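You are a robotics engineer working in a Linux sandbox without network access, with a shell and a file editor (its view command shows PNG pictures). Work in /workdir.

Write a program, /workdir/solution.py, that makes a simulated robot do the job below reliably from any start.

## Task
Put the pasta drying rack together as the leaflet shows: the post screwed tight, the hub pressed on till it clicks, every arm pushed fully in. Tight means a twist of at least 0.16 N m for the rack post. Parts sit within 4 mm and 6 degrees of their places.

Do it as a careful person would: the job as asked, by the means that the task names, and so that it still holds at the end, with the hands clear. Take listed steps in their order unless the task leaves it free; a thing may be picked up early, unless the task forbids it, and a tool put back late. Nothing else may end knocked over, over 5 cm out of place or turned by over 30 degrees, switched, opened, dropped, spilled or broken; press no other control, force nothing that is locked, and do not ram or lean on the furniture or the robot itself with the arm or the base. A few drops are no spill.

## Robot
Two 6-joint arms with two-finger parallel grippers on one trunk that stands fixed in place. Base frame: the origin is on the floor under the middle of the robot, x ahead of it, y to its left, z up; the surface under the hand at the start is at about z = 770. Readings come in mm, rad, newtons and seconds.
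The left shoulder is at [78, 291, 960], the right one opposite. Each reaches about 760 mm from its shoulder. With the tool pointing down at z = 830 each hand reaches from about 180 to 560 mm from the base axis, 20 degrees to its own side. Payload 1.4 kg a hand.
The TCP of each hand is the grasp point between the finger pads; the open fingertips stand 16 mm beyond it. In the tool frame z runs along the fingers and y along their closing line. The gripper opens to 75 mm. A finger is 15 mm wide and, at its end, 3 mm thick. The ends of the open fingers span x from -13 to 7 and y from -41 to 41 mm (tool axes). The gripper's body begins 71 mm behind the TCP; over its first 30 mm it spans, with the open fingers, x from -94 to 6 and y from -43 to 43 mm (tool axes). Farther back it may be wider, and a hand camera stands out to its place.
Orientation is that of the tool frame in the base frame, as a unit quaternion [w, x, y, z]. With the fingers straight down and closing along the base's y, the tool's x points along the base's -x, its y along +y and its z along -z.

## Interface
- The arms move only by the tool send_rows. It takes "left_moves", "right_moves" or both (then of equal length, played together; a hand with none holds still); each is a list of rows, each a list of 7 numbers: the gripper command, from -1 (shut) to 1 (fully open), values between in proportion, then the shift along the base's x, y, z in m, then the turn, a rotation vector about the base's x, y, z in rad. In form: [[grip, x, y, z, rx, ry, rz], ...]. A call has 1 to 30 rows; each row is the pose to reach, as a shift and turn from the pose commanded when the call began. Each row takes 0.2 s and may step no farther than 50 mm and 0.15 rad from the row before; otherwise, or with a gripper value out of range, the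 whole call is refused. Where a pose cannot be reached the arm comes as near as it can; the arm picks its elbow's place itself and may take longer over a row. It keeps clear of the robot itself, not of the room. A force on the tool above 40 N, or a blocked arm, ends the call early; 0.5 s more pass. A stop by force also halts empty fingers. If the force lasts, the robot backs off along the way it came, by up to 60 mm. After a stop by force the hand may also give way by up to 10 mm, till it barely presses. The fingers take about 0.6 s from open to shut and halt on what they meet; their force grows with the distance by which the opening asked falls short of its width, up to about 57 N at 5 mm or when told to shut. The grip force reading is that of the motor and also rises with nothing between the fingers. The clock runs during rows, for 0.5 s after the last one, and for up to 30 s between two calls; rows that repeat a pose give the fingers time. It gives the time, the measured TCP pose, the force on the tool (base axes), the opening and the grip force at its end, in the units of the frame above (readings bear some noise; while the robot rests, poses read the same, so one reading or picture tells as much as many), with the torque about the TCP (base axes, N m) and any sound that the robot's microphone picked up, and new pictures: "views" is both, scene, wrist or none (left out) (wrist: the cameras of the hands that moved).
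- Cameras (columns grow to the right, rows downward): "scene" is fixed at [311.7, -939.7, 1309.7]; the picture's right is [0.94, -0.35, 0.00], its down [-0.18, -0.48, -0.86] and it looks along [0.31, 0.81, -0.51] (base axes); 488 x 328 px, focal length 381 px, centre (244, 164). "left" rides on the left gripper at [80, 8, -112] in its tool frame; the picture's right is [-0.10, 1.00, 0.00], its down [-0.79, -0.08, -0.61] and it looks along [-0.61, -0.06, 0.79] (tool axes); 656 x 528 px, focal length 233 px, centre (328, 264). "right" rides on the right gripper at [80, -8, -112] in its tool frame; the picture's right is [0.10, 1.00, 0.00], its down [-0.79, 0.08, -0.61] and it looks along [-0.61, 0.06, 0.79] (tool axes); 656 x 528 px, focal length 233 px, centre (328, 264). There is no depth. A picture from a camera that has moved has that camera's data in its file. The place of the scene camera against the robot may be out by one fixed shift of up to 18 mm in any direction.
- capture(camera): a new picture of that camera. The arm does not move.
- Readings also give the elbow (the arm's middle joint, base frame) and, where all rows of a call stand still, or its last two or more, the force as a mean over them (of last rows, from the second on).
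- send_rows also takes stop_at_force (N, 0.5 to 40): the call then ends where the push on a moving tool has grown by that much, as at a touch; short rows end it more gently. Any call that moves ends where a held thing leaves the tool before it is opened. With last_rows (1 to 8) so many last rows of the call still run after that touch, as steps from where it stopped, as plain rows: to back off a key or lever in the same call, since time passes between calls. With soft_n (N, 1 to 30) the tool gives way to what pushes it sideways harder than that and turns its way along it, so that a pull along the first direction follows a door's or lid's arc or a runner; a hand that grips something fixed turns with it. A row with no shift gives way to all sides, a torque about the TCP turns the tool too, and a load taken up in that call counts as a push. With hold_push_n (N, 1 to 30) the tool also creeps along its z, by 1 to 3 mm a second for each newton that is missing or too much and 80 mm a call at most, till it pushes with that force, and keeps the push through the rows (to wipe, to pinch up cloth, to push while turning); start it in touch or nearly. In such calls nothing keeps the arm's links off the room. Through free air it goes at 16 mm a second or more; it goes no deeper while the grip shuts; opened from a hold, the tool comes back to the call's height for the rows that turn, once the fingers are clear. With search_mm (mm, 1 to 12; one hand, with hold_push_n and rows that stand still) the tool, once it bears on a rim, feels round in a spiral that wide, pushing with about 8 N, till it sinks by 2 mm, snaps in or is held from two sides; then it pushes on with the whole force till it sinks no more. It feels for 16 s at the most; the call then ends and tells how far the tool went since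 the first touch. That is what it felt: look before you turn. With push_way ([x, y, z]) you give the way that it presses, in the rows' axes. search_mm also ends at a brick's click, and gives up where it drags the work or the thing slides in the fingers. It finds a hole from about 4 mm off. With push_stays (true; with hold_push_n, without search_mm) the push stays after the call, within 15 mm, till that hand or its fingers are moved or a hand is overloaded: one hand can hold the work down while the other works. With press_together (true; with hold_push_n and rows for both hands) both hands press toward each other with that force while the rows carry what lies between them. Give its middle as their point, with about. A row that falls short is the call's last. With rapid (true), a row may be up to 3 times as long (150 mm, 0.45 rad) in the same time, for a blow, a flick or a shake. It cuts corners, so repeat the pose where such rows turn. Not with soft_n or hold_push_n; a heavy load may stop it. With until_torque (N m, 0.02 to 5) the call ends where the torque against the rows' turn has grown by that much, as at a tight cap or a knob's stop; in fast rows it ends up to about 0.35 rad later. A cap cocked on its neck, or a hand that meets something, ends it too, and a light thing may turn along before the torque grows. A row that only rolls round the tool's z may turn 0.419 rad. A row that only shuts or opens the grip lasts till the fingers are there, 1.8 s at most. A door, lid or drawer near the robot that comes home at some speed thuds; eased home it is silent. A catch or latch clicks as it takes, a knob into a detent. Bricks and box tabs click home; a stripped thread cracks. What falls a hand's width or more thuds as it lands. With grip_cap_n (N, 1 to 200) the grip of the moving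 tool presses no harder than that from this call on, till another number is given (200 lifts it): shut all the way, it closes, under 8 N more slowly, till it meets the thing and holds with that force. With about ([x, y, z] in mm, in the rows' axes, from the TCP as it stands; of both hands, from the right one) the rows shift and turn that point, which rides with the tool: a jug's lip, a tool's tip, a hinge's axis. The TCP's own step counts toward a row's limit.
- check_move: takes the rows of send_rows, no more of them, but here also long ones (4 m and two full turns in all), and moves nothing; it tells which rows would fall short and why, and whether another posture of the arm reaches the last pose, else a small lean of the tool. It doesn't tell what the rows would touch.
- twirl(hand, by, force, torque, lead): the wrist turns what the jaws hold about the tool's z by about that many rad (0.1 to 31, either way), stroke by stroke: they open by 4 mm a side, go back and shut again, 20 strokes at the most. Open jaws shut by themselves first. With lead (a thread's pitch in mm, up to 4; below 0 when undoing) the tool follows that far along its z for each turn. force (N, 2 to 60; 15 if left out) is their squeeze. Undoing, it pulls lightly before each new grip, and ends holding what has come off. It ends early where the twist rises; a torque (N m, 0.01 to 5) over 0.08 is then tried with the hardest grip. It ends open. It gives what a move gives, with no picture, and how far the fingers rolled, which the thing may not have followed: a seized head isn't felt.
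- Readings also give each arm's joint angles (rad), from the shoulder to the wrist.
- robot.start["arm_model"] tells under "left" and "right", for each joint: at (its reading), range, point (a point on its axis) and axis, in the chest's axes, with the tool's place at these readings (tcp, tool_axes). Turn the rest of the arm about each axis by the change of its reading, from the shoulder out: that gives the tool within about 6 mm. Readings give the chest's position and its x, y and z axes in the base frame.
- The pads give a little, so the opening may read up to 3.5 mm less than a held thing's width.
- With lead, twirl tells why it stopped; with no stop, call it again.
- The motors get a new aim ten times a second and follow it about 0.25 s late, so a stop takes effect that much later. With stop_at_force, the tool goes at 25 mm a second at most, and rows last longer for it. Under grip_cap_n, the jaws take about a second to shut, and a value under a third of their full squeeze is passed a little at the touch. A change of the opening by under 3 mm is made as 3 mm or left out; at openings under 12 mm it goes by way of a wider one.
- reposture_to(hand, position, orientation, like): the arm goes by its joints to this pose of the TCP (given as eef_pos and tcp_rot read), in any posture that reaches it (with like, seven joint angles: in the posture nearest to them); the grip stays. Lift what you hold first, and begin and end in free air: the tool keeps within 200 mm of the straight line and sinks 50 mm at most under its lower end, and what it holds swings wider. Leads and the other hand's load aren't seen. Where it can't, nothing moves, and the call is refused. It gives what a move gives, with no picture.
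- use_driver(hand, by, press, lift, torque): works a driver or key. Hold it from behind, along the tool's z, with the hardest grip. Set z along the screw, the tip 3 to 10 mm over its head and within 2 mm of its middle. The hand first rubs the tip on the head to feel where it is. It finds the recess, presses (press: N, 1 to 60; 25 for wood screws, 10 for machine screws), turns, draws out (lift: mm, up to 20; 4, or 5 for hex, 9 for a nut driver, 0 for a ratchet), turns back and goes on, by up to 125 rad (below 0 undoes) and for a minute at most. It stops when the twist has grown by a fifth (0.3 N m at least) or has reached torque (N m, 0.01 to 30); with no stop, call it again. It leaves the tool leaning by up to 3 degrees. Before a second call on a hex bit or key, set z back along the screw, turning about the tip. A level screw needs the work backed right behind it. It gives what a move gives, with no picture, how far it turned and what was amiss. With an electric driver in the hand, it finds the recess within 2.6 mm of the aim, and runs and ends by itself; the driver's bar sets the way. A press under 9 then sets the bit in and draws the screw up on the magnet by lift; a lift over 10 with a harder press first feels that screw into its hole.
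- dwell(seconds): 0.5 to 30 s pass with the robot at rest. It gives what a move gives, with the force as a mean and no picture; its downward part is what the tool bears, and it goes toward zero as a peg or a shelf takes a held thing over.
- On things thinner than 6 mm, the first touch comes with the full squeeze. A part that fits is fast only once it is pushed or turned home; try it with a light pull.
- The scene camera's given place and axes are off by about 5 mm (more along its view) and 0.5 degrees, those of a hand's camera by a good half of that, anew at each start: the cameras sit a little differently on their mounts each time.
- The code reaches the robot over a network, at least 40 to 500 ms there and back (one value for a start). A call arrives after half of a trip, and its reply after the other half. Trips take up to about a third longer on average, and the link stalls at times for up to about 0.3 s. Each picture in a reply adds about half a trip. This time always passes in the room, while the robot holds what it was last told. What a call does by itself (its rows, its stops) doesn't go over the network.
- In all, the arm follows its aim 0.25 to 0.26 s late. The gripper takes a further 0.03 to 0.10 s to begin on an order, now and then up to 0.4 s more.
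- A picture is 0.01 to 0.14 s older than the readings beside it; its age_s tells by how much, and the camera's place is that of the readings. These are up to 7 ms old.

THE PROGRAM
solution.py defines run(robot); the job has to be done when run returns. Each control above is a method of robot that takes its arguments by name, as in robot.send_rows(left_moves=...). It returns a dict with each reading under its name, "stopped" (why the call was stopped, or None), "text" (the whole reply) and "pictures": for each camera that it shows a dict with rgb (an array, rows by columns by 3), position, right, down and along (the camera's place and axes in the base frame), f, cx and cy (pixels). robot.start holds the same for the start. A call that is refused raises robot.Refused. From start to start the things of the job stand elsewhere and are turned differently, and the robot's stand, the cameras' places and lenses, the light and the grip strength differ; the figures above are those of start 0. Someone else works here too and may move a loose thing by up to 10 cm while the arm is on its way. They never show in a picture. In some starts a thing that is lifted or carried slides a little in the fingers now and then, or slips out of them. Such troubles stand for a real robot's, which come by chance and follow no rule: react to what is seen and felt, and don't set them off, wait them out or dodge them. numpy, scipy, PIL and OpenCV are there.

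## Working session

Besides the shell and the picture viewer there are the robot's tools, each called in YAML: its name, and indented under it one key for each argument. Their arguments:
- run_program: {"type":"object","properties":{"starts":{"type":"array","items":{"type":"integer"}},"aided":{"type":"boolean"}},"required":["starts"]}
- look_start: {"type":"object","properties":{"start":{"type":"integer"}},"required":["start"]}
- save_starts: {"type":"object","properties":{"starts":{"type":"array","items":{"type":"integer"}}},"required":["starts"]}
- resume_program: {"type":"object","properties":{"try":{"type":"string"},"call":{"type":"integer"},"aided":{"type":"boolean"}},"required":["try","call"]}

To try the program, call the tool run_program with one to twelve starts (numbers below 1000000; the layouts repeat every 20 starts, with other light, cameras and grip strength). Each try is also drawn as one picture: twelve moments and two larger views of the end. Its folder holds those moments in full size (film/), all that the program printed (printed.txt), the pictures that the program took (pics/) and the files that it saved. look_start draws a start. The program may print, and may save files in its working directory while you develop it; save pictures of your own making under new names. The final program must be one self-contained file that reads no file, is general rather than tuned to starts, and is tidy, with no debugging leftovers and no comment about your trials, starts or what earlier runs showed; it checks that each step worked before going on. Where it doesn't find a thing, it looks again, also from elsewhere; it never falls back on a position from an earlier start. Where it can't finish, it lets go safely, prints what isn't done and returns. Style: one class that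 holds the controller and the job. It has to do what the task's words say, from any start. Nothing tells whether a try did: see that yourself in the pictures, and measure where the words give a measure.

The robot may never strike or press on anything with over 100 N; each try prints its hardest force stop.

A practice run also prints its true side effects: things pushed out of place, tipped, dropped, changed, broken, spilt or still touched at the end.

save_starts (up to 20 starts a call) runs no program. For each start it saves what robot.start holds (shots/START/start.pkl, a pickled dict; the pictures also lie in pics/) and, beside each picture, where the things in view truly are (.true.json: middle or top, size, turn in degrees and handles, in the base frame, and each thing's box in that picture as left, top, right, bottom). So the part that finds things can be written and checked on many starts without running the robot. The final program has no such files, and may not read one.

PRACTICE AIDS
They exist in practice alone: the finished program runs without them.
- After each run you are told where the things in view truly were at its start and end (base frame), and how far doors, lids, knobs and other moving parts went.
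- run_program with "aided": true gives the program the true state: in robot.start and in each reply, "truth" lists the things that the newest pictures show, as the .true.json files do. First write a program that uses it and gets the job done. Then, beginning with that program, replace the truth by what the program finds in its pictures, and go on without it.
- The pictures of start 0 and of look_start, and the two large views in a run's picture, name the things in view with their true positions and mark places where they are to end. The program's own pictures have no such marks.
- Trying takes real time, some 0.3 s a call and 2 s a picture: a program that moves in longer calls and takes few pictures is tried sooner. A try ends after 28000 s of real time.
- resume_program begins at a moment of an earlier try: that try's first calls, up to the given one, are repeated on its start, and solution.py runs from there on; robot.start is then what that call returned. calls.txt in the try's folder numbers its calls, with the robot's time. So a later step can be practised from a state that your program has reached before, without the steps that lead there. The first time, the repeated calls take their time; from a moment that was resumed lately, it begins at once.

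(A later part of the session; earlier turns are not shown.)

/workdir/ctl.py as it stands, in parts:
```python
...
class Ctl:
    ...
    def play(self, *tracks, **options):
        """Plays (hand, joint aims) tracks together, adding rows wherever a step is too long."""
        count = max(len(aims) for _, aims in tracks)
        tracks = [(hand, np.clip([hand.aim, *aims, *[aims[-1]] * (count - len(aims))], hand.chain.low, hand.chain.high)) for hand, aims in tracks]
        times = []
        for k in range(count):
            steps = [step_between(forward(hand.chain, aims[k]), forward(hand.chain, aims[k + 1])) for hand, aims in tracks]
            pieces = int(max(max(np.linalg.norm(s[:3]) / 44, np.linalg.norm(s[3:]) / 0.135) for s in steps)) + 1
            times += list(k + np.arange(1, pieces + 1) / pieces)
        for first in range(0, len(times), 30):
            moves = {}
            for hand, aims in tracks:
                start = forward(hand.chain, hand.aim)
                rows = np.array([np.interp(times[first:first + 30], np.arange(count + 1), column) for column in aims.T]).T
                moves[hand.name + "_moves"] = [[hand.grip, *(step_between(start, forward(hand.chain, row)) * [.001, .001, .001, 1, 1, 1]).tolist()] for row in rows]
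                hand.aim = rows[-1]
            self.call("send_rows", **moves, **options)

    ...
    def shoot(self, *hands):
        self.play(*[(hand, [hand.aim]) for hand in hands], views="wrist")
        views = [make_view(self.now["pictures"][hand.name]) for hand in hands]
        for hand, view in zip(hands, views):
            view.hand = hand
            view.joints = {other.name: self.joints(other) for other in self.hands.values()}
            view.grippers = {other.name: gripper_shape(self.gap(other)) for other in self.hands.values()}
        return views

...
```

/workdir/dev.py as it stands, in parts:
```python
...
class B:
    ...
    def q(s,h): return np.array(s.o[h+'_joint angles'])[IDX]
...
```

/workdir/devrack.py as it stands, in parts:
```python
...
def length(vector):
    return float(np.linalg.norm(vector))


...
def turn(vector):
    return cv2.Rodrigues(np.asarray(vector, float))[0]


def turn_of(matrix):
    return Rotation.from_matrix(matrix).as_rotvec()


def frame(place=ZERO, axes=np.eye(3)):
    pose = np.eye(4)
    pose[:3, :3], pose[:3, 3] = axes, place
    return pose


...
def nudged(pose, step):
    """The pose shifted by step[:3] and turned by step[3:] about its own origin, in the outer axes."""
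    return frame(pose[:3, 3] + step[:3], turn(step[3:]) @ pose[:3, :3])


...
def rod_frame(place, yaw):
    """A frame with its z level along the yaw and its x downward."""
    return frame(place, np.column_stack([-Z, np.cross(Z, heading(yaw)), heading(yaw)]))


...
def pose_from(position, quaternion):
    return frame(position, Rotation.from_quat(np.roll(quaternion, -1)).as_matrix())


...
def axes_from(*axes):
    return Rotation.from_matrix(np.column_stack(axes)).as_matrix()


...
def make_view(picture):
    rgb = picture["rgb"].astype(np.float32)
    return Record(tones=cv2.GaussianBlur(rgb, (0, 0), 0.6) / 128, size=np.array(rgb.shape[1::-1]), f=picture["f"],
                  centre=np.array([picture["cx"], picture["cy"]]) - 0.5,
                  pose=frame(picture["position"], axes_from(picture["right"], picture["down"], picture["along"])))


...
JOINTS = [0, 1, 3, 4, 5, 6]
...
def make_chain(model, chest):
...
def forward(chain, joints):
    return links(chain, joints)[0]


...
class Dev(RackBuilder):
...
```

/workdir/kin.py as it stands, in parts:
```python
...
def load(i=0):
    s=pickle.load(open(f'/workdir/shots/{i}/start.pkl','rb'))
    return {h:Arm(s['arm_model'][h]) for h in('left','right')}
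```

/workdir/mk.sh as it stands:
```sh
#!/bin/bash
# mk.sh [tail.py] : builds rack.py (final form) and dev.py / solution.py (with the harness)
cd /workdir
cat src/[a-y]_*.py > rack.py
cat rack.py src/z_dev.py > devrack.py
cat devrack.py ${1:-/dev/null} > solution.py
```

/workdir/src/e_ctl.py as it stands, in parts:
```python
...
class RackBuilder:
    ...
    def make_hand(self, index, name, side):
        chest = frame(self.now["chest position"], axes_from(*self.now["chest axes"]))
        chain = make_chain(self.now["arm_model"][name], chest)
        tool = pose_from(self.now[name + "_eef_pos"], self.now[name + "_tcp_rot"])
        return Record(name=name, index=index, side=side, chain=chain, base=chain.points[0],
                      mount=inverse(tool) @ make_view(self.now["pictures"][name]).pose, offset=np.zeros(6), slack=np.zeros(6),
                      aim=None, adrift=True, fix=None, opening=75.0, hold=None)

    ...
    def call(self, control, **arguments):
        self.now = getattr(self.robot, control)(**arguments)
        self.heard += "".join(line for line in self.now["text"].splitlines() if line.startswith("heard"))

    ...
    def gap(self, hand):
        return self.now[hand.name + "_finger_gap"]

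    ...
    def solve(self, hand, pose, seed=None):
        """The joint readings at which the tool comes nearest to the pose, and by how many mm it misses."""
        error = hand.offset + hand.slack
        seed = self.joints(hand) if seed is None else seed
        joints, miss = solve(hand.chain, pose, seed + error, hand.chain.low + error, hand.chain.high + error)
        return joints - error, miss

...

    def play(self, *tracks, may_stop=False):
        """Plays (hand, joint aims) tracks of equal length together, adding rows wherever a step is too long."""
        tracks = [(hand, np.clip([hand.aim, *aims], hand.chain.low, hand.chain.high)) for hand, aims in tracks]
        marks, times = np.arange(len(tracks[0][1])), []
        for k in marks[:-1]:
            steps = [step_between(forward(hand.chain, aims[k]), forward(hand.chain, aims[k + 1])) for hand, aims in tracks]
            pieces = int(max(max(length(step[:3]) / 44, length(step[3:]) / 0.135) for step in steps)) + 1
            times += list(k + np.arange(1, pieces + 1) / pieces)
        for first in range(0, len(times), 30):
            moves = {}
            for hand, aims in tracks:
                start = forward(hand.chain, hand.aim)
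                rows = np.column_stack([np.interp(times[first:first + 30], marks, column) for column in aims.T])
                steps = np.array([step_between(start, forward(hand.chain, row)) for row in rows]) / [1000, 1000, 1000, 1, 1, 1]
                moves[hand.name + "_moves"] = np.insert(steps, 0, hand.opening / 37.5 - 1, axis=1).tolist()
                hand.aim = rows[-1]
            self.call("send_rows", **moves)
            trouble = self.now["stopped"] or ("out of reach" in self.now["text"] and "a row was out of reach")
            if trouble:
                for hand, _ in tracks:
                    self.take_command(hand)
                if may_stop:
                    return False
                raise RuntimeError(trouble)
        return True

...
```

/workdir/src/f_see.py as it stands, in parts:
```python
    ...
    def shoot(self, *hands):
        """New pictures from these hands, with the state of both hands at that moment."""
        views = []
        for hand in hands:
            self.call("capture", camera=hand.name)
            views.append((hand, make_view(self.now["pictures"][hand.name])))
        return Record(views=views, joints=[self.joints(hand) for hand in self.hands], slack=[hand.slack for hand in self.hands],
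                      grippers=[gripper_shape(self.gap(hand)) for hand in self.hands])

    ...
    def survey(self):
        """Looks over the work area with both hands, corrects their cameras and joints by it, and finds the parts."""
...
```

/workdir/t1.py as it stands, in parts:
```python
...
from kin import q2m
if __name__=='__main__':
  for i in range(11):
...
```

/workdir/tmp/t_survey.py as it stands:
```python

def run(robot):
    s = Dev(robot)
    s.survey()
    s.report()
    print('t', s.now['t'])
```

run_program:
  starts: [0,1,3,4,5,6,7,9]

```text
start 0: the program crashed; ended at 6 s after 4 calls; force stops 0; side effects: none; picture: runs/026_start0/film.png
truly, at the start (base frame, mm): rack arm middle [520.0, 109.0, 793.0], turned -90.0 degrees; rack arm middle [520.0, -391.0, 793.0], turned -90.0 degrees; rack arm middle [520.0, 154.0, 793.0], turned -90.0 degrees; rack arm middle [520.0, -436.0, 793.0], turned -90.0 degrees; rack arm middle [520.0, 199.0, 793.0], turned -90.0 degrees; rack arm middle [520.0, -481.0, 793.0], turned -90.0 degrees; rack arm middle [520.0, 244.0, 793.0], turned -90.0 degrees; rack arm middle [520.0, -526.0, 793.0], turned -90.0 degrees; rack post middle [553.0, -327.0, 801.0], turned -90.0 degrees; rack hub middle [510.0, 32.0, 806.0], turned -90.0 degrees
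truly, at the end (base frame, mm): rack arm middle [520.0, 109.0, 793.0], turned -90.0 degrees; rack arm middle [520.0, -391.0, 793.0], turned -90.0 degrees; rack arm middle [520.0, 154.0, 793.0], turned -90.0 degrees; rack arm middle [520.0, -436.0, 793.0], turned -90.0 degrees; rack arm middle [520.0, 199.0, 793.0], turned -90.0 degrees; rack arm middle [520.0, -481.0, 793.0], turned -90.0 degrees; rack arm middle [520.0, 244.0, 793.0], turned -90.0 degrees; rack arm middle [520.0, -526.0, 793.0], turned -90.0 degrees; rack post middle [553.0, -327.0, 801.0], turned -90.0 degrees; rack hub middle [510.0, 32.0, 806.0], turned -90.0 degrees; tea towel middle [514.0, 450.0, 771.0], its own corners [[719.0, 292.0, 771.0], [721.0, 593.0, 771.0], [318.0, 602.0, 771.0], [316.0, 300.0, 771.0]], 100% lying open
Traceback (most recent call last):
  File "solution.py", line 950, in run
    s.survey()
    ~~~~~~~~^^
  File "solution.py", line 897, in survey
    moments.append(self.shoot(hand))
                   ~~~~~~~~~~^^^^^^
  File "solution.py", line 747, in shoot
    return Record(views=views, joints=[self.joints(hand) for hand in self.hands], slack=[hand.slack for hand in self.hands],
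                                       ~~~~~~~~~~~^^^^^^
  File "solution.py", line 519, in joints
    coarse = np.array(self.now[hand.name + "_joint angles"])[JOINTS]
                      ~~~~~~~~^^^^^^^^^^^^^^^^^^^^^^^^^^^^^
KeyError: 'left_joint angles'

start 1: the program crashed; ended at 6 s after 4 calls; force stops 0; side effects: none; picture: runs/026_start1/film.png
truly, at the start (base frame, mm): rack arm middle [520.0, 109.0, 793.0], turned -90.0 degrees; rack arm middle [520.0, -391.0, 793.0], turned -90.0 degrees; rack arm middle [520.0, 154.0, 793.0], turned -90.0 degrees; rack arm middle [520.0, -436.0, 793.0], turned -90.0 degrees; rack arm middle [520.0, 199.0, 793.0], turned -90.0 degrees; rack arm middle [520.0, -481.0, 793.0], turned -90.0 degrees; rack arm middle [520.0, 244.0, 793.0], turned -90.0 degrees; rack arm middle [520.0, -526.0, 793.0], turned -90.0 degrees; rack post middle [553.0, -327.0, 801.0], turned -90.0 degrees; rack hub middle [510.0, 32.0, 806.0], turned -90.0 degrees; tea towel middle [514.0, 450.0, 771.0], its own corners [[719.0, 292.0, 771.0], [721.0, 593.0, 771.0], [318.0, 602.0, 771.0], [316.0, 300.0, 771.0]], 100% lying open
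truly, at the end (base frame, mm): rack arm middle [520.0, 109.0, 793.0], turned -90.0 degrees; rack arm middle [520.0, -391.0, 793.0], turned -90.0 degrees; rack arm middle [520.0, 154.0, 793.0], turned -90.0 degrees; rack arm middle [520.0, -436.0, 793.0], turned -90.0 degrees; rack arm middle [520.0, 199.0, 793.0], turned -90.0 degrees; rack arm middle [520.0, -481.0, 793.0], turned -90.0 degrees; rack arm middle [520.0, 244.0, 793.0], turned -90.0 degrees; rack arm middle [520.0, -526.0, 793.0], turned -90.0 degrees; rack post middle [553.0, -327.0, 801.0], turned -90.0 degrees; rack hub middle [510.0, 32.0, 806.0], turned -90.0 degrees; tea towel middle [514.0, 450.0, 771.0], its own corners [[719.0, 292.0, 771.0], [721.0, 593.0, 771.0], [318.0, 602.0, 771.0], [316.0, 300.0, 771.0]], 100% lying open
Traceback (most recent call last):
  File "solution.py", line 950, in run
    s.survey()
    ~~~~~~~~^^
  File "solution.py", line 897, in survey
    moments.append(self.shoot(hand))
                   ~~~~~~~~~~^^^^^^
  File "solution.py", line 747, in shoot
    return Record(views=views, joints=[self.joints(hand) for hand in self.hands], slack=[hand.slack for hand in self.hands],
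                                       ~~~~~~~~~~~^^^^^^
  File "solution.py", line 519, in joints
    coarse = np.array(self.now[hand.name + "_joint angles"])[JOINTS]
                      ~~~~~~~~^^^^^^^^^^^^^^^^^^^^^^^^^^^^^
KeyError: 'left_joint angles'

start 3: the program crashed; ended at 6 s after 4 calls; force stops 0; side effects: none; picture: runs/026_start3/film.png
truly, at the start (base frame, mm): rack arm middle [520.0, 109.0, 793.0], turned -90.0 degrees; rack arm middle [520.0, -391.0, 793.0], turned -90.0 degrees; rack arm middle [520.0, 154.0, 793.0], turned -90.0 degrees; rack arm middle [520.0, -436.0, 793.0], turned -90.0 degrees; rack arm middle [520.0, 199.0, 793.0], turned -90.0 degrees; rack arm middle [520.0, -481.0, 793.0], turned -90.0 degrees; rack arm middle [520.0, 244.0, 793.0], turned -90.0 degrees; rack arm middle [520.0, -526.0, 793.0], turned -90.0 degrees; rack post middle [553.0, -327.0, 801.0], turned -90.0 degrees; rack hub middle [510.0, 32.0, 806.0], turned -90.0 degrees; tea towel middle [514.0, 450.0, 771.0], its own corners [[719.0, 292.0, 771.0], [721.0, 593.0, 771.0], [318.0, 602.0, 771.0], [316.0, 300.0, 771.0]], 100% lying open
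truly, at the end (base frame, mm): rack arm middle [520.0, 109.0, 793.0], turned -90.0 degrees; rack arm middle [520.0, -391.0, 793.0], turned -90.0 degrees; rack arm middle [520.0, 154.0, 793.0], turned -90.0 degrees; rack arm middle [520.0, -436.0, 793.0], turned -90.0 degrees; rack arm middle [520.0, 199.0, 793.0], turned -90.0 degrees; rack arm middle [520.0, -481.0, 793.0], turned -90.0 degrees; rack arm middle [520.0, 244.0, 793.0], turned -90.0 degrees; rack arm middle [520.0, -526.0, 793.0], turned -90.0 degrees; rack post middle [553.0, -327.0, 801.0], turned -90.0 degrees; rack hub middle [510.0, 32.0, 806.0], turned -90.0 degrees; tea towel middle [514.0, 450.0, 771.0], its own corners [[719.0, 292.0, 771.0], [721.0, 593.0, 771.0], [318.0, 602.0, 771.0], [316.0, 300.0, 771.0]], 100% lying open
Traceback (most recent call last):
  File "solution.py", line 950, in run
    s.survey()
    ~~~~~~~~^^
  File "solution.py", line 897, in survey
    moments.append(self.shoot(hand))
                   ~~~~~~~~~~^^^^^^
  File "solution.py", line 747, in shoot
    return Record(views=views, joints=[self.joints(hand) for hand in self.hands], slack=[hand.slack for hand in self.hands],
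                                       ~~~~~~~~~~~^^^^^^
  File "solution.py", line 519, in joints
    coarse = np.array(self.now[hand.name + "_joint angles"])[JOINTS]
                      ~~~~~~~~^^^^^^^^^^^^^^^^^^^^^^^^^^^^^
KeyError: 'left_joint angles'

start 4: the program crashed; ended at 5 s after 4 calls; force stops 0; side effects: none; picture: runs/026_start4/film.png
truly, at the start (base frame, mm): rack arm middle [520.0, 109.0, 793.0], turned -90.0 degrees; rack arm middle [520.0, -391.0, 793.0], turned -90.0 degrees; rack arm middle [520.0, 154.0, 793.0], turned -90.0 degrees; rack arm middle [520.0, -436.0, 793.0], turned -90.0 degrees; rack arm middle [520.0, 199.0, 793.0], turned -90.0 degrees; rack arm middle [520.0, -481.0, 793.0], turned -90.0 degrees; rack arm middle [520.0, 244.0, 793.0], turned -90.0 degrees; rack arm middle [520.0, -526.0, 793.0], turned -90.0 degrees; rack post middle [553.0, -327.0, 801.0], turned -90.0 degrees; rack hub middle [510.0, 32.0, 806.0], turned -90.0 degrees; tea towel middle [514.0, 450.0, 771.0], its own corners [[719.0, 292.0, 771.0], [722.0, 593.0, 771.0], [319.0, 602.0, 771.0], [316.0, 300.0, 771.0]], 100% lying open
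truly, at the end (base frame, mm): rack arm middle [520.0, 109.0, 793.0], turned -90.0 degrees; rack arm middle [520.0, -391.0, 793.0], turned -90.0 degrees; rack arm middle [520.0, 154.0, 793.0], turned -90.0 degrees; rack arm middle [520.0, -436.0, 793.0], turned -90.0 degrees; rack arm middle [520.0, 199.0, 793.0], turned -90.0 degrees; rack arm middle [520.0, -481.0, 793.0], turned -90.0 degrees; rack arm middle [520.0, 244.0, 793.0], turned -90.0 degrees; rack arm middle [520.0, -526.0, 793.0], turned -90.0 degrees; rack post middle [553.0, -327.0, 801.0], turned -90.0 degrees; rack hub middle [510.0, 32.0, 806.0], turned -90.0 degrees; tea towel middle [514.0, 450.0, 771.0], its own corners [[719.0, 292.0, 771.0], [722.0, 593.0, 771.0], [319.0, 602.0, 771.0], [316.0, 300.0, 771.0]], 100% lying open
Traceback (most recent call last):
  File "solution.py", line 950, in run
    s.survey()
    ~~~~~~~~^^
  File "solution.py", line 897, in survey
    moments.append(self.shoot(hand))
                   ~~~~~~~~~~^^^^^^
  File "solution.py", line 747, in shoot
    return Record(views=views, joints=[self.joints(hand) for hand in self.hands], slack=[hand.slack for hand in self.hands],
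                                       ~~~~~~~~~~~^^^^^^
  File "solution.py", line 519, in joints
    coarse = np.array(self.now[hand.name + "_joint angles"])[JOINTS]
                      ~~~~~~~~^^^^^^^^^^^^^^^^^^^^^^^^^^^^^
KeyError: 'left_joint angles'

start 5: the program crashed; ended at 5 s after 4 calls; force stops 0; side effects: none; picture: runs/026_start5/film.png
truly, at the start (base frame, mm): rack arm middle [520.0, 109.0, 793.0], turned -90.0 degrees; rack arm middle [520.0, -391.0, 793.0], turned -90.0 degrees; rack arm middle [520.0, 154.0, 793.0], turned -90.0 degrees; rack arm middle [520.0, -436.0, 793.0], turned -90.0 degrees; rack arm middle [520.0, 199.0, 793.0], turned -90.0 degrees; rack arm middle [520.0, -481.0, 793.0], turned -90.0 degrees; rack arm middle [520.0, 244.0, 793.0], turned -90.0 degrees; rack arm middle [520.0, -526.0, 793.0], turned -90.0 degrees; rack post middle [553.0, -327.0, 801.0], turned -90.0 degrees; rack hub middle [510.0, 32.0, 806.0], turned -90.0 degrees; tea towel middle [514.0, 450.0, 771.0], its own corners [[719.0, 292.0, 771.0], [721.0, 593.0, 771.0], [318.0, 602.0, 771.0], [316.0, 300.0, 771.0]], 100% lying open
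truly, at the end (base frame, mm): rack arm middle [520.0, 109.0, 793.0], turned -90.0 degrees; rack arm middle [520.0, -391.0, 793.0], turned -90.0 degrees; rack arm middle [520.0, 154.0, 793.0], turned -90.0 degrees; rack arm middle [520.0, -436.0, 793.0], turned -90.0 degrees; rack arm middle [520.0, 199.0, 793.0], turned -90.0 degrees; rack arm middle [520.0, -481.0, 793.0], turned -90.0 degrees; rack arm middle [520.0, 244.0, 793.0], turned -90.0 degrees; rack arm middle [520.0, -526.0, 793.0], turned -90.0 degrees; rack post middle [553.0, -327.0, 801.0], turned -90.0 degrees; rack hub middle [510.0, 32.0, 806.0], turned -90.0 degrees; tea towel middle [514.0, 450.0, 771.0], its own corners [[719.0, 292.0, 771.0], [721.0, 593.0, 771.0], [318.0, 602.0, 771.0], [316.0, 300.0, 771.0]], 100% lying open
Traceback (most recent call last):
  File "solution.py", line 950, in run
    s.survey()
    ~~~~~~~~^^
  File "solution.py", line 897, in survey
    moments.append(self.shoot(hand))
                   ~~~~~~~~~~^^^^^^
  File "solution.py", line 747, in shoot
    return Record(views=views, joints=[self.joints(hand) for hand in self.hands], slack=[hand.slack for hand in self.hands],
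                                       ~~~~~~~~~~~^^^^^^
  File "solution.py", line 519, in joints
    coarse = np.array(self.now[hand.name + "_joint angles"])[JOINTS]
                      ~~~~~~~~^^^^^^^^^^^^^^^^^^^^^^^^^^^^^
KeyError: 'left_joint angles'

start 6: the program crashed; ended at 7 s after 4 calls; force stops 0; side effects: none; picture: runs/026_start6/film.png
truly, at the start (base frame, mm): rack arm middle [520.0, 109.0, 793.0], turned -90.0 degrees; rack arm middle [520.0, -391.0, 793.0], turned -90.0 degrees; rack arm middle [520.0, 154.0, 793.0], turned -90.0 degrees; rack arm middle [520.0, -436.0, 793.0], turned -90.0 degrees; rack arm middle [520.0, 199.0, 793.0], turned -90.0 degrees; rack arm middle [520.0, -481.0, 793.0], turned -90.0 degrees; rack arm middle [520.0, 244.0, 793.0], turned -90.0 degrees; rack arm middle [520.0, -526.0, 793.0], turned -90.0 degrees; rack post middle [553.0, -327.0, 801.0], turned -90.0 degrees; rack hub middle [510.0, 32.0, 806.0], turned -90.0 degrees; tea towel middle [514.0, 450.0, 771.0], its own corners [[719.0, 292.0, 771.0], [721.0, 593.0, 771.0], [318.0, 602.0, 771.0], [316.0, 300.0, 771.0]], 100% lying open
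truly, at the end (base frame, mm): rack arm middle [520.0, 109.0, 793.0], turned -90.0 degrees; rack arm middle [520.0, -391.0, 793.0], turned -90.0 degrees; rack arm middle [520.0, 154.0, 793.0], turned -90.0 degrees; rack arm middle [520.0, -436.0, 793.0], turned -90.0 degrees; rack arm middle [520.0, 199.0, 793.0], turned -90.0 degrees; rack arm middle [520.0, -481.0, 793.0], turned -90.0 degrees; rack arm middle [520.0, 244.0, 793.0], turned -90.0 degrees; rack arm middle [520.0, -526.0, 793.0], turned -90.0 degrees; rack post middle [553.0, -327.0, 801.0], turned -90.0 degrees; rack hub middle [510.0, 32.0, 806.0], turned -90.0 degrees; tea towel middle [514.0, 450.0, 771.0], its own corners [[719.0, 292.0, 771.0], [721.0, 593.0, 771.0], [318.0, 602.0, 771.0], [316.0, 300.0, 771.0]], 100% lying open
Traceback (most recent call last):
  File "solution.py", line 950, in run
    s.survey()
    ~~~~~~~~^^
  File "solution.py", line 897, in survey
    moments.append(self.shoot(hand))
                   ~~~~~~~~~~^^^^^^
  File "solution.py", line 747, in shoot
    return Record(views=views, joints=[self.joints(hand) for hand in self.hands], slack=[hand.slack for hand in self.hands],
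                                       ~~~~~~~~~~~^^^^^^
  File "solution.py", line 519, in joints
    coarse = np.array(self.now[hand.name + "_joint angles"])[JOINTS]
                      ~~~~~~~~^^^^^^^^^^^^^^^^^^^^^^^^^^^^^
KeyError: 'left_joint angles'

start 7: the program crashed; ended at 5 s after 4 calls; force stops 0; side effects: none; picture: runs/026_start7/film.png
truly, at the start (base frame, mm): rack arm middle [520.0, 109.0, 793.0], turned -90.0 degrees; rack arm middle [520.0, -391.0, 793.0], turned -90.0 degrees; rack arm middle [520.0, 154.0, 793.0], turned -90.0 degrees; rack arm middle [520.0, -436.0, 793.0], turned -90.0 degrees; rack arm middle [520.0, 199.0, 793.0], turned -90.0 degrees; rack arm middle [520.0, -481.0, 793.0], turned -90.0 degrees; rack arm middle [520.0, 244.0, 793.0], turned -90.0 degrees; rack arm middle [520.0, -526.0, 793.0], turned -90.0 degrees; rack post middle [553.0, -327.0, 801.0], turned -90.0 degrees; rack hub middle [510.0, 32.0, 806.0], turned -90.0 degrees; tea towel middle [514.0, 450.0, 771.0], its own corners [[719.0, 292.0, 771.0], [721.0, 593.0, 771.0], [318.0, 602.0, 771.0], [316.0, 300.0, 771.0]], 100% lying open
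truly, at the end (base frame, mm): rack arm middle [520.0, 109.0, 793.0], turned -90.0 degrees; rack arm middle [520.0, -391.0, 793.0], turned -90.0 degrees; rack arm middle [520.0, 154.0, 793.0], turned -90.0 degrees; rack arm middle [520.0, -436.0, 793.0], turned -90.0 degrees; rack arm middle [520.0, 199.0, 793.0], turned -90.0 degrees; rack arm middle [520.0, -481.0, 793.0], turned -90.0 degrees; rack arm middle [520.0, 244.0, 793.0], turned -90.0 degrees; rack arm middle [520.0, -526.0, 793.0], turned -90.0 degrees; rack post middle [553.0, -327.0, 801.0], turned -90.0 degrees; rack hub middle [510.0, 32.0, 806.0], turned -90.0 degrees; tea towel middle [514.0, 450.0, 771.0], its own corners [[719.0, 292.0, 771.0], [721.0, 593.0, 771.0], [318.0, 602.0, 771.0], [316.0, 300.0, 771.0]], 100% lying open
Traceback (most recent call last):
  File "solution.py", line 950, in run
    s.survey()
    ~~~~~~~~^^
  File "solution.py", line 897, in survey
    moments.append(self.shoot(hand))
                   ~~~~~~~~~~^^^^^^
  File "solution.py", line 747, in shoot
    return Record(views=views, joints=[self.joints(hand) for hand in self.hands], slack=[hand.slack for hand in self.hands],
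                                       ~~~~~~~~~~~^^^^^^
  File "solution.py", line 519, in joints
    coarse = np.array(self.now[hand.name + "_joint angles"])[JOINTS]
                      ~~~~~~~~^^^^^^^^^^^^^^^^^^^^^^^^^^^^^
KeyError: 'left_joint angles'

start 9: the program crashed; ended at 5 s after 4 calls; force stops 0; side effects: none; picture: runs/026_start9/film.png
truly, at the start (base frame, mm): rack arm middle [520.0, 109.0, 793.0], turned -90.0 degrees; rack arm middle [520.0, -391.0, 793.0], turned -90.0 degrees; rack arm middle [520.0, 154.0, 793.0], turned -90.0 degrees; rack arm middle [520.0, -436.0, 793.0], turned -90.0 degrees; rack arm middle [520.0, 199.0, 793.0], turned -90.0 degrees; rack arm middle [520.0, -481.0, 793.0], turned -90.0 degrees; rack arm middle [520.0, 244.0, 793.0], turned -90.0 degrees; rack arm middle [520.0, -526.0, 793.0], turned -90.0 degrees; rack post middle [553.0, -327.0, 801.0], turned -90.0 degrees; rack hub middle [510.0, 32.0, 806.0], turned -90.0 degrees; tea towel middle [514.0, 450.0, 771.0], its own corners [[719.0, 292.0, 771.0], [721.0, 593.0, 771.0], [318.0, 602.0, 771.0], [316.0, 300.0, 771.0]], 100% lying open
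truly, at the end (base frame, mm): rack arm middle [520.0, 109.0, 793.0], turned -90.0 degrees; rack arm middle [520.0, -391.0, 793.0], turned -90.0 degrees; rack arm middle [520.0, 154.0, 793.0], turned -90.0 degrees; rack arm middle [520.0, -436.0, 793.0], turned -90.0 degrees; rack arm middle [520.0, 199.0, 793.0], turned -90.0 degrees; rack arm middle [520.0, -481.0, 793.0], turned -90.0 degrees; rack arm middle [520.0, 244.0, 793.0], turned -90.0 degrees; rack arm middle [520.0, -526.0, 793.0], turned -90.0 degrees; rack post middle [553.0, -327.0, 801.0], turned -90.0 degrees; rack hub middle [510.0, 32.0, 806.0], turned -90.0 degrees; tea towel middle [514.0, 450.0, 771.0], its own corners [[719.0, 292.0, 771.0], [721.0, 593.0, 771.0], [318.0, 602.0, 771.0], [316.0, 300.0, 771.0]], 100% lying open
Traceback (most recent call last):
  File "solution.py", line 950, in run
    s.survey()
    ~~~~~~~~^^
  File "solution.py", line 897, in survey
    moments.append(self.shoot(hand))
                   ~~~~~~~~~~^^^^^^
  File "solution.py", line 747, in shoot
    return Record(views=views, joints=[self.joints(hand) for hand in self.hands], slack=[hand.slack for hand in self.hands],
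                                       ~~~~~~~~~~~^^^^^^
  File "solution.py", line 519, in joints
    coarse = np.array(self.now[hand.name + "_joint angles"])[JOINTS]
                      ~~~~~~~~^^^^^^^^^^^^^^^^^^^^^^^^^^^^^
KeyError: 'left_joint angles'
```

```bash
cd /workdir; python3 - <<'E'
p='src/f_see.py'; s=open(p).read()
s=s.replace('''        views = []
        for hand in hands:
            self.call("capture", camera=hand.name)
            views.append((hand, make_view(self.now["pictures"][hand.name])))
        return Record(views=views, joints=[self.joints(hand) for hand in self.hands], slack=[hand.slack for hand in self.hands],
''','''        self.play(*[(hand, [hand.aim]) for hand in hands], views="wrist")
        return Record(views=[(hand, make_view(self.now["pictures"][hand.name])) for hand in hands],
                      joints=[self.joints(hand) for hand in self.hands], slack=[hand.slack for hand in self.hands],
''')
open(p,'w').write(s)
p='src/e_ctl.py'; s=open(p).read()
s=s.replace("def play(self, *tracks, may_stop=False):","def play(self, *tracks, may_stop=False, **options):").replace('self.call("send_rows", **moves)','self.call("send_rows", **moves, **options)')
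open(p,'w').write(s)
E
cat > mock.py <<'E'
"""kinematic stand-in for the robot, for checking logic offline"""
import pickle,copy
from devrack import *
class Mock:
    class Refused(Exception): pass
    def __init__(s):
        s.start=pickle.load(open('/workdir/runs/025_start0/survey.pkl','rb'))[0]
        st=s.start; chest=frame(st["chest position"],axes_from(*st["chest axes"]))
        s.ch={n:make_chain(st['arm_model'][n],chest) for n in('left','right')}
        s.q={n:np.array(st[n+'_joint angles'])[JOINTS] for n in s.ch}; s.gap={n:75. for n in s.ch}; s.t=0; s.pics=0; s.calls=0
        s.cmd={n:forward(s.ch[n],s.q[n]) for n in s.ch}; s.width=lambda n:0; s.extra=''
    def reply(s):
        o=dict(s.start); o['stopped']=None; o['text']=s.extra; s.t+=0.75; o['t']=round(s.t,1); s.calls+=1
        for n in s.ch:
            P=forward(s.ch[n],s.q[n]); o[n+'_joint angles']=np.insert(s.q[n],2,0); o[n+'_eef_pos']=P[:3,3]; o[n+'_tcp_rot']=np.roll(Rotation.from_matrix(P[:3,:3]).as_quat(),1); o[n+'_finger_gap']=s.gap[n]
        return o
    def reposture_to(s,hand,position,orientation,like):
        s.cmd[hand]=pose_from(position,orientation); return s.reply()
    def send_rows(s,left_moves=None,right_moves=None,views=None):
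        for n,rows in (('left',left_moves),('right',right_moves)):
            if rows is None: continue
            assert 1<=len(rows)<=30; last=np.zeros(6)
            for r in rows:
                assert -1<=r[0]<=1
                st=np.array(r[1:])*[1000,1000,1000,1,1,1]
                assert length(st[:3]-last[:3])<=50 and length(turn_of(turn(st[3:])@turn(last[3:]).T))<=0.15,(st,last); last=st
                P=nudged(s.cmd[n],st); s.q[n],miss=solve(s.ch[n],P,s.q[n],s.ch[n].low-.03,s.ch[n].high+.03); assert miss<1,miss
            s.cmd[n]=P; g=(r[0]+1)*37.5
            if g!=s.__dict__.get('g'+n): s.t+=0.6
            s.__dict__['g'+n]=g; s.gap[n]=max(g,s.width(n)); s.pics+=views=='wrist'
        s.t+=0.2*len(rows); return s.reply()
def nominal(s):
    for a,y in zip(s.arms,(-526,-481,-436,-391,109,154,199,244)): a.local=rod_frame([442.5,y,13.7],0)
    s.post.local=rod_frame([445.2,-327,21.5],0); s.foot.local=frame([638,-140,0]); s.hub.local=frame([510,32,0])
    for p in s.parts: p.lost=False
if __name__=='__main__':
    r=Mock(); s=Dev(r); s.save=lambda n:0
    s.calibrate_mount=s.calibrate_roughly=s.calibrate_finely=s.spot_lost=lambda *a:0
    t=time.time(); s.survey(); print(r.t,time.time()-t)
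E
./mk.sh tmp/t_survey.py; python3 mock.py
```

```text
  [1] t=0.8 reposture_to None ['']
  [2] t=1.5 reposture_to None ['']Traceback (most recent call last):
  File "/workdir/mock.py", line 39, in <module>
    t=time.time(); s.survey(); print(r.t,time.time()-t)
                   ~~~~~~~~^^
  File "/workdir/devrack.py", line 894, in survey
    self.travel(hand, self.facing(hand, np.array([x, hand.side * y, self.level()]), stance))
    ~~~~~~~~~~~^^^^^^^^^^^^^^^^^^^^^^^^^^^^^^^^^^^^^^^^^^^^^^^^^^^^^^^^^^^^^^^^^^^^^^^^^^^^^
  File "/workdir/devrack.py", line 714, in travel
    self.follow(hand, path[1:-1] + [(path[-2] + path[-1]) / 2, path[-1]])
    ~~~~~~~~~~~^^^^^^^^^^^^^^^^^^^^^^^^^^^^^^^^^^^^^^^^^^^^^^^^^^^^^^^^^^
  File "/workdir/devrack.py", line 670, in follow
    self.play((hand, aims + [aims[-1]] * 2 + [self.neutral(hand, path[-1])]))
    ~~~~~~~~~^^^^^^^^^^^^^^^^^^^^^^^^^^^^^^^^^^^^^^^^^^^^^^^^^^^^^^^^^^^^^^^^
  File "/workdir/devrack.py", line 631, in play
    self.call("send_rows", **moves, **options)
    ~~~~~~~~~^^^^^^^^^^^^^^^^^^^^^^^^^^^^^^^^^
  File "/workdir/devrack.py", line 916, in call
    super().call(control, **a)
    ~~~~~~~~~~~~^^^^^^^^^^^^^^
  File "/workdir/devrack.py", line 514, in call
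    self.now = getattr(self.robot, control)(**arguments)
               ~~~~~~~~~~~~~~~~~~~~~~~~~~~~^^^^^^^^^^^^^
  File "/workdir/mock.py", line 31, in send_rows
    s.t+=0.2*len(rows); return s.reply()
             ~~~^^^^^^
TypeError: object of type 'NoneType' has no len()
```

run_program:
  starts: [1]

```text
start 1: the program ran to its end; ended at 38 s after 16 calls; force stops 0; side effects: none; picture: runs/027_start1/film.png
truly, at the start (base frame, mm): rack arm middle [520.0, 109.0, 793.0], turned -90.0 degrees; rack arm middle [520.0, -391.0, 793.0], turned -90.0 degrees; rack arm middle [520.0, 154.0, 793.0], turned -90.0 degrees; rack arm middle [520.0, -436.0, 793.0], turned -90.0 degrees; rack arm middle [520.0, 199.0, 793.0], turned -90.0 degrees; rack arm middle [520.0, -481.0, 793.0], turned -90.0 degrees; rack arm middle [520.0, 244.0, 793.0], turned -90.0 degrees; rack arm middle [520.0, -526.0, 793.0], turned -90.0 degrees; rack post middle [553.0, -327.0, 801.0], turned -90.0 degrees; rack hub middle [510.0, 32.0, 806.0], turned -90.0 degrees; tea towel middle [514.0, 450.0, 771.0], its own corners [[719.0, 292.0, 771.0], [721.0, 593.0, 771.0], [318.0, 602.0, 771.0], [316.0, 300.0, 771.0]], 100% lying open
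truly, at the end (base frame, mm): rack arm middle [520.0, 109.0, 793.0], turned -90.0 degrees; rack arm middle [520.0, -391.0, 793.0], turned -90.0 degrees; rack arm middle [520.0, 154.0, 793.0], turned -90.0 degrees; rack arm middle [520.0, -436.0, 793.0], turned -90.0 degrees; rack arm middle [520.0, 199.0, 793.0], turned -90.0 degrees; rack arm middle [520.0, -481.0, 793.0], turned -90.0 degrees; rack arm middle [520.0, 244.0, 793.0], turned -90.0 degrees; rack arm middle [520.0, -526.0, 793.0], turned -90.0 degrees; rack post middle [553.0, -327.0, 801.0], turned -90.0 degrees; rack hub middle [510.0, 32.0, 806.0], turned -90.0 degrees; tea towel middle [514.0, 450.0, 771.0], its own corners [[719.0, 292.0, 771.0], [721.0, 593.0, 771.0], [318.0, 602.0, 771.0], [316.0, 300.0, 771.0]], 100% lying open; green work board middle [570.0, -140.0, 783.0], turned -90.0 degrees
level 780.4 offsets [array([-2.24, -0.11,  0.69,  1.64, -1.39, -1.15]), array([ 1.56,  0.3 , -0.55, -0.85,  1.  ,  2.58])]
f:642,-125,790 p:558,-314,802 h:509,44,800 a:513,257,793 a:514,212,793 a:516,167,793 a:517,122,793 a:534,-380,789 a:531,-424,793 a:535,-517,790 a:532,-469,794
t 38.2
```

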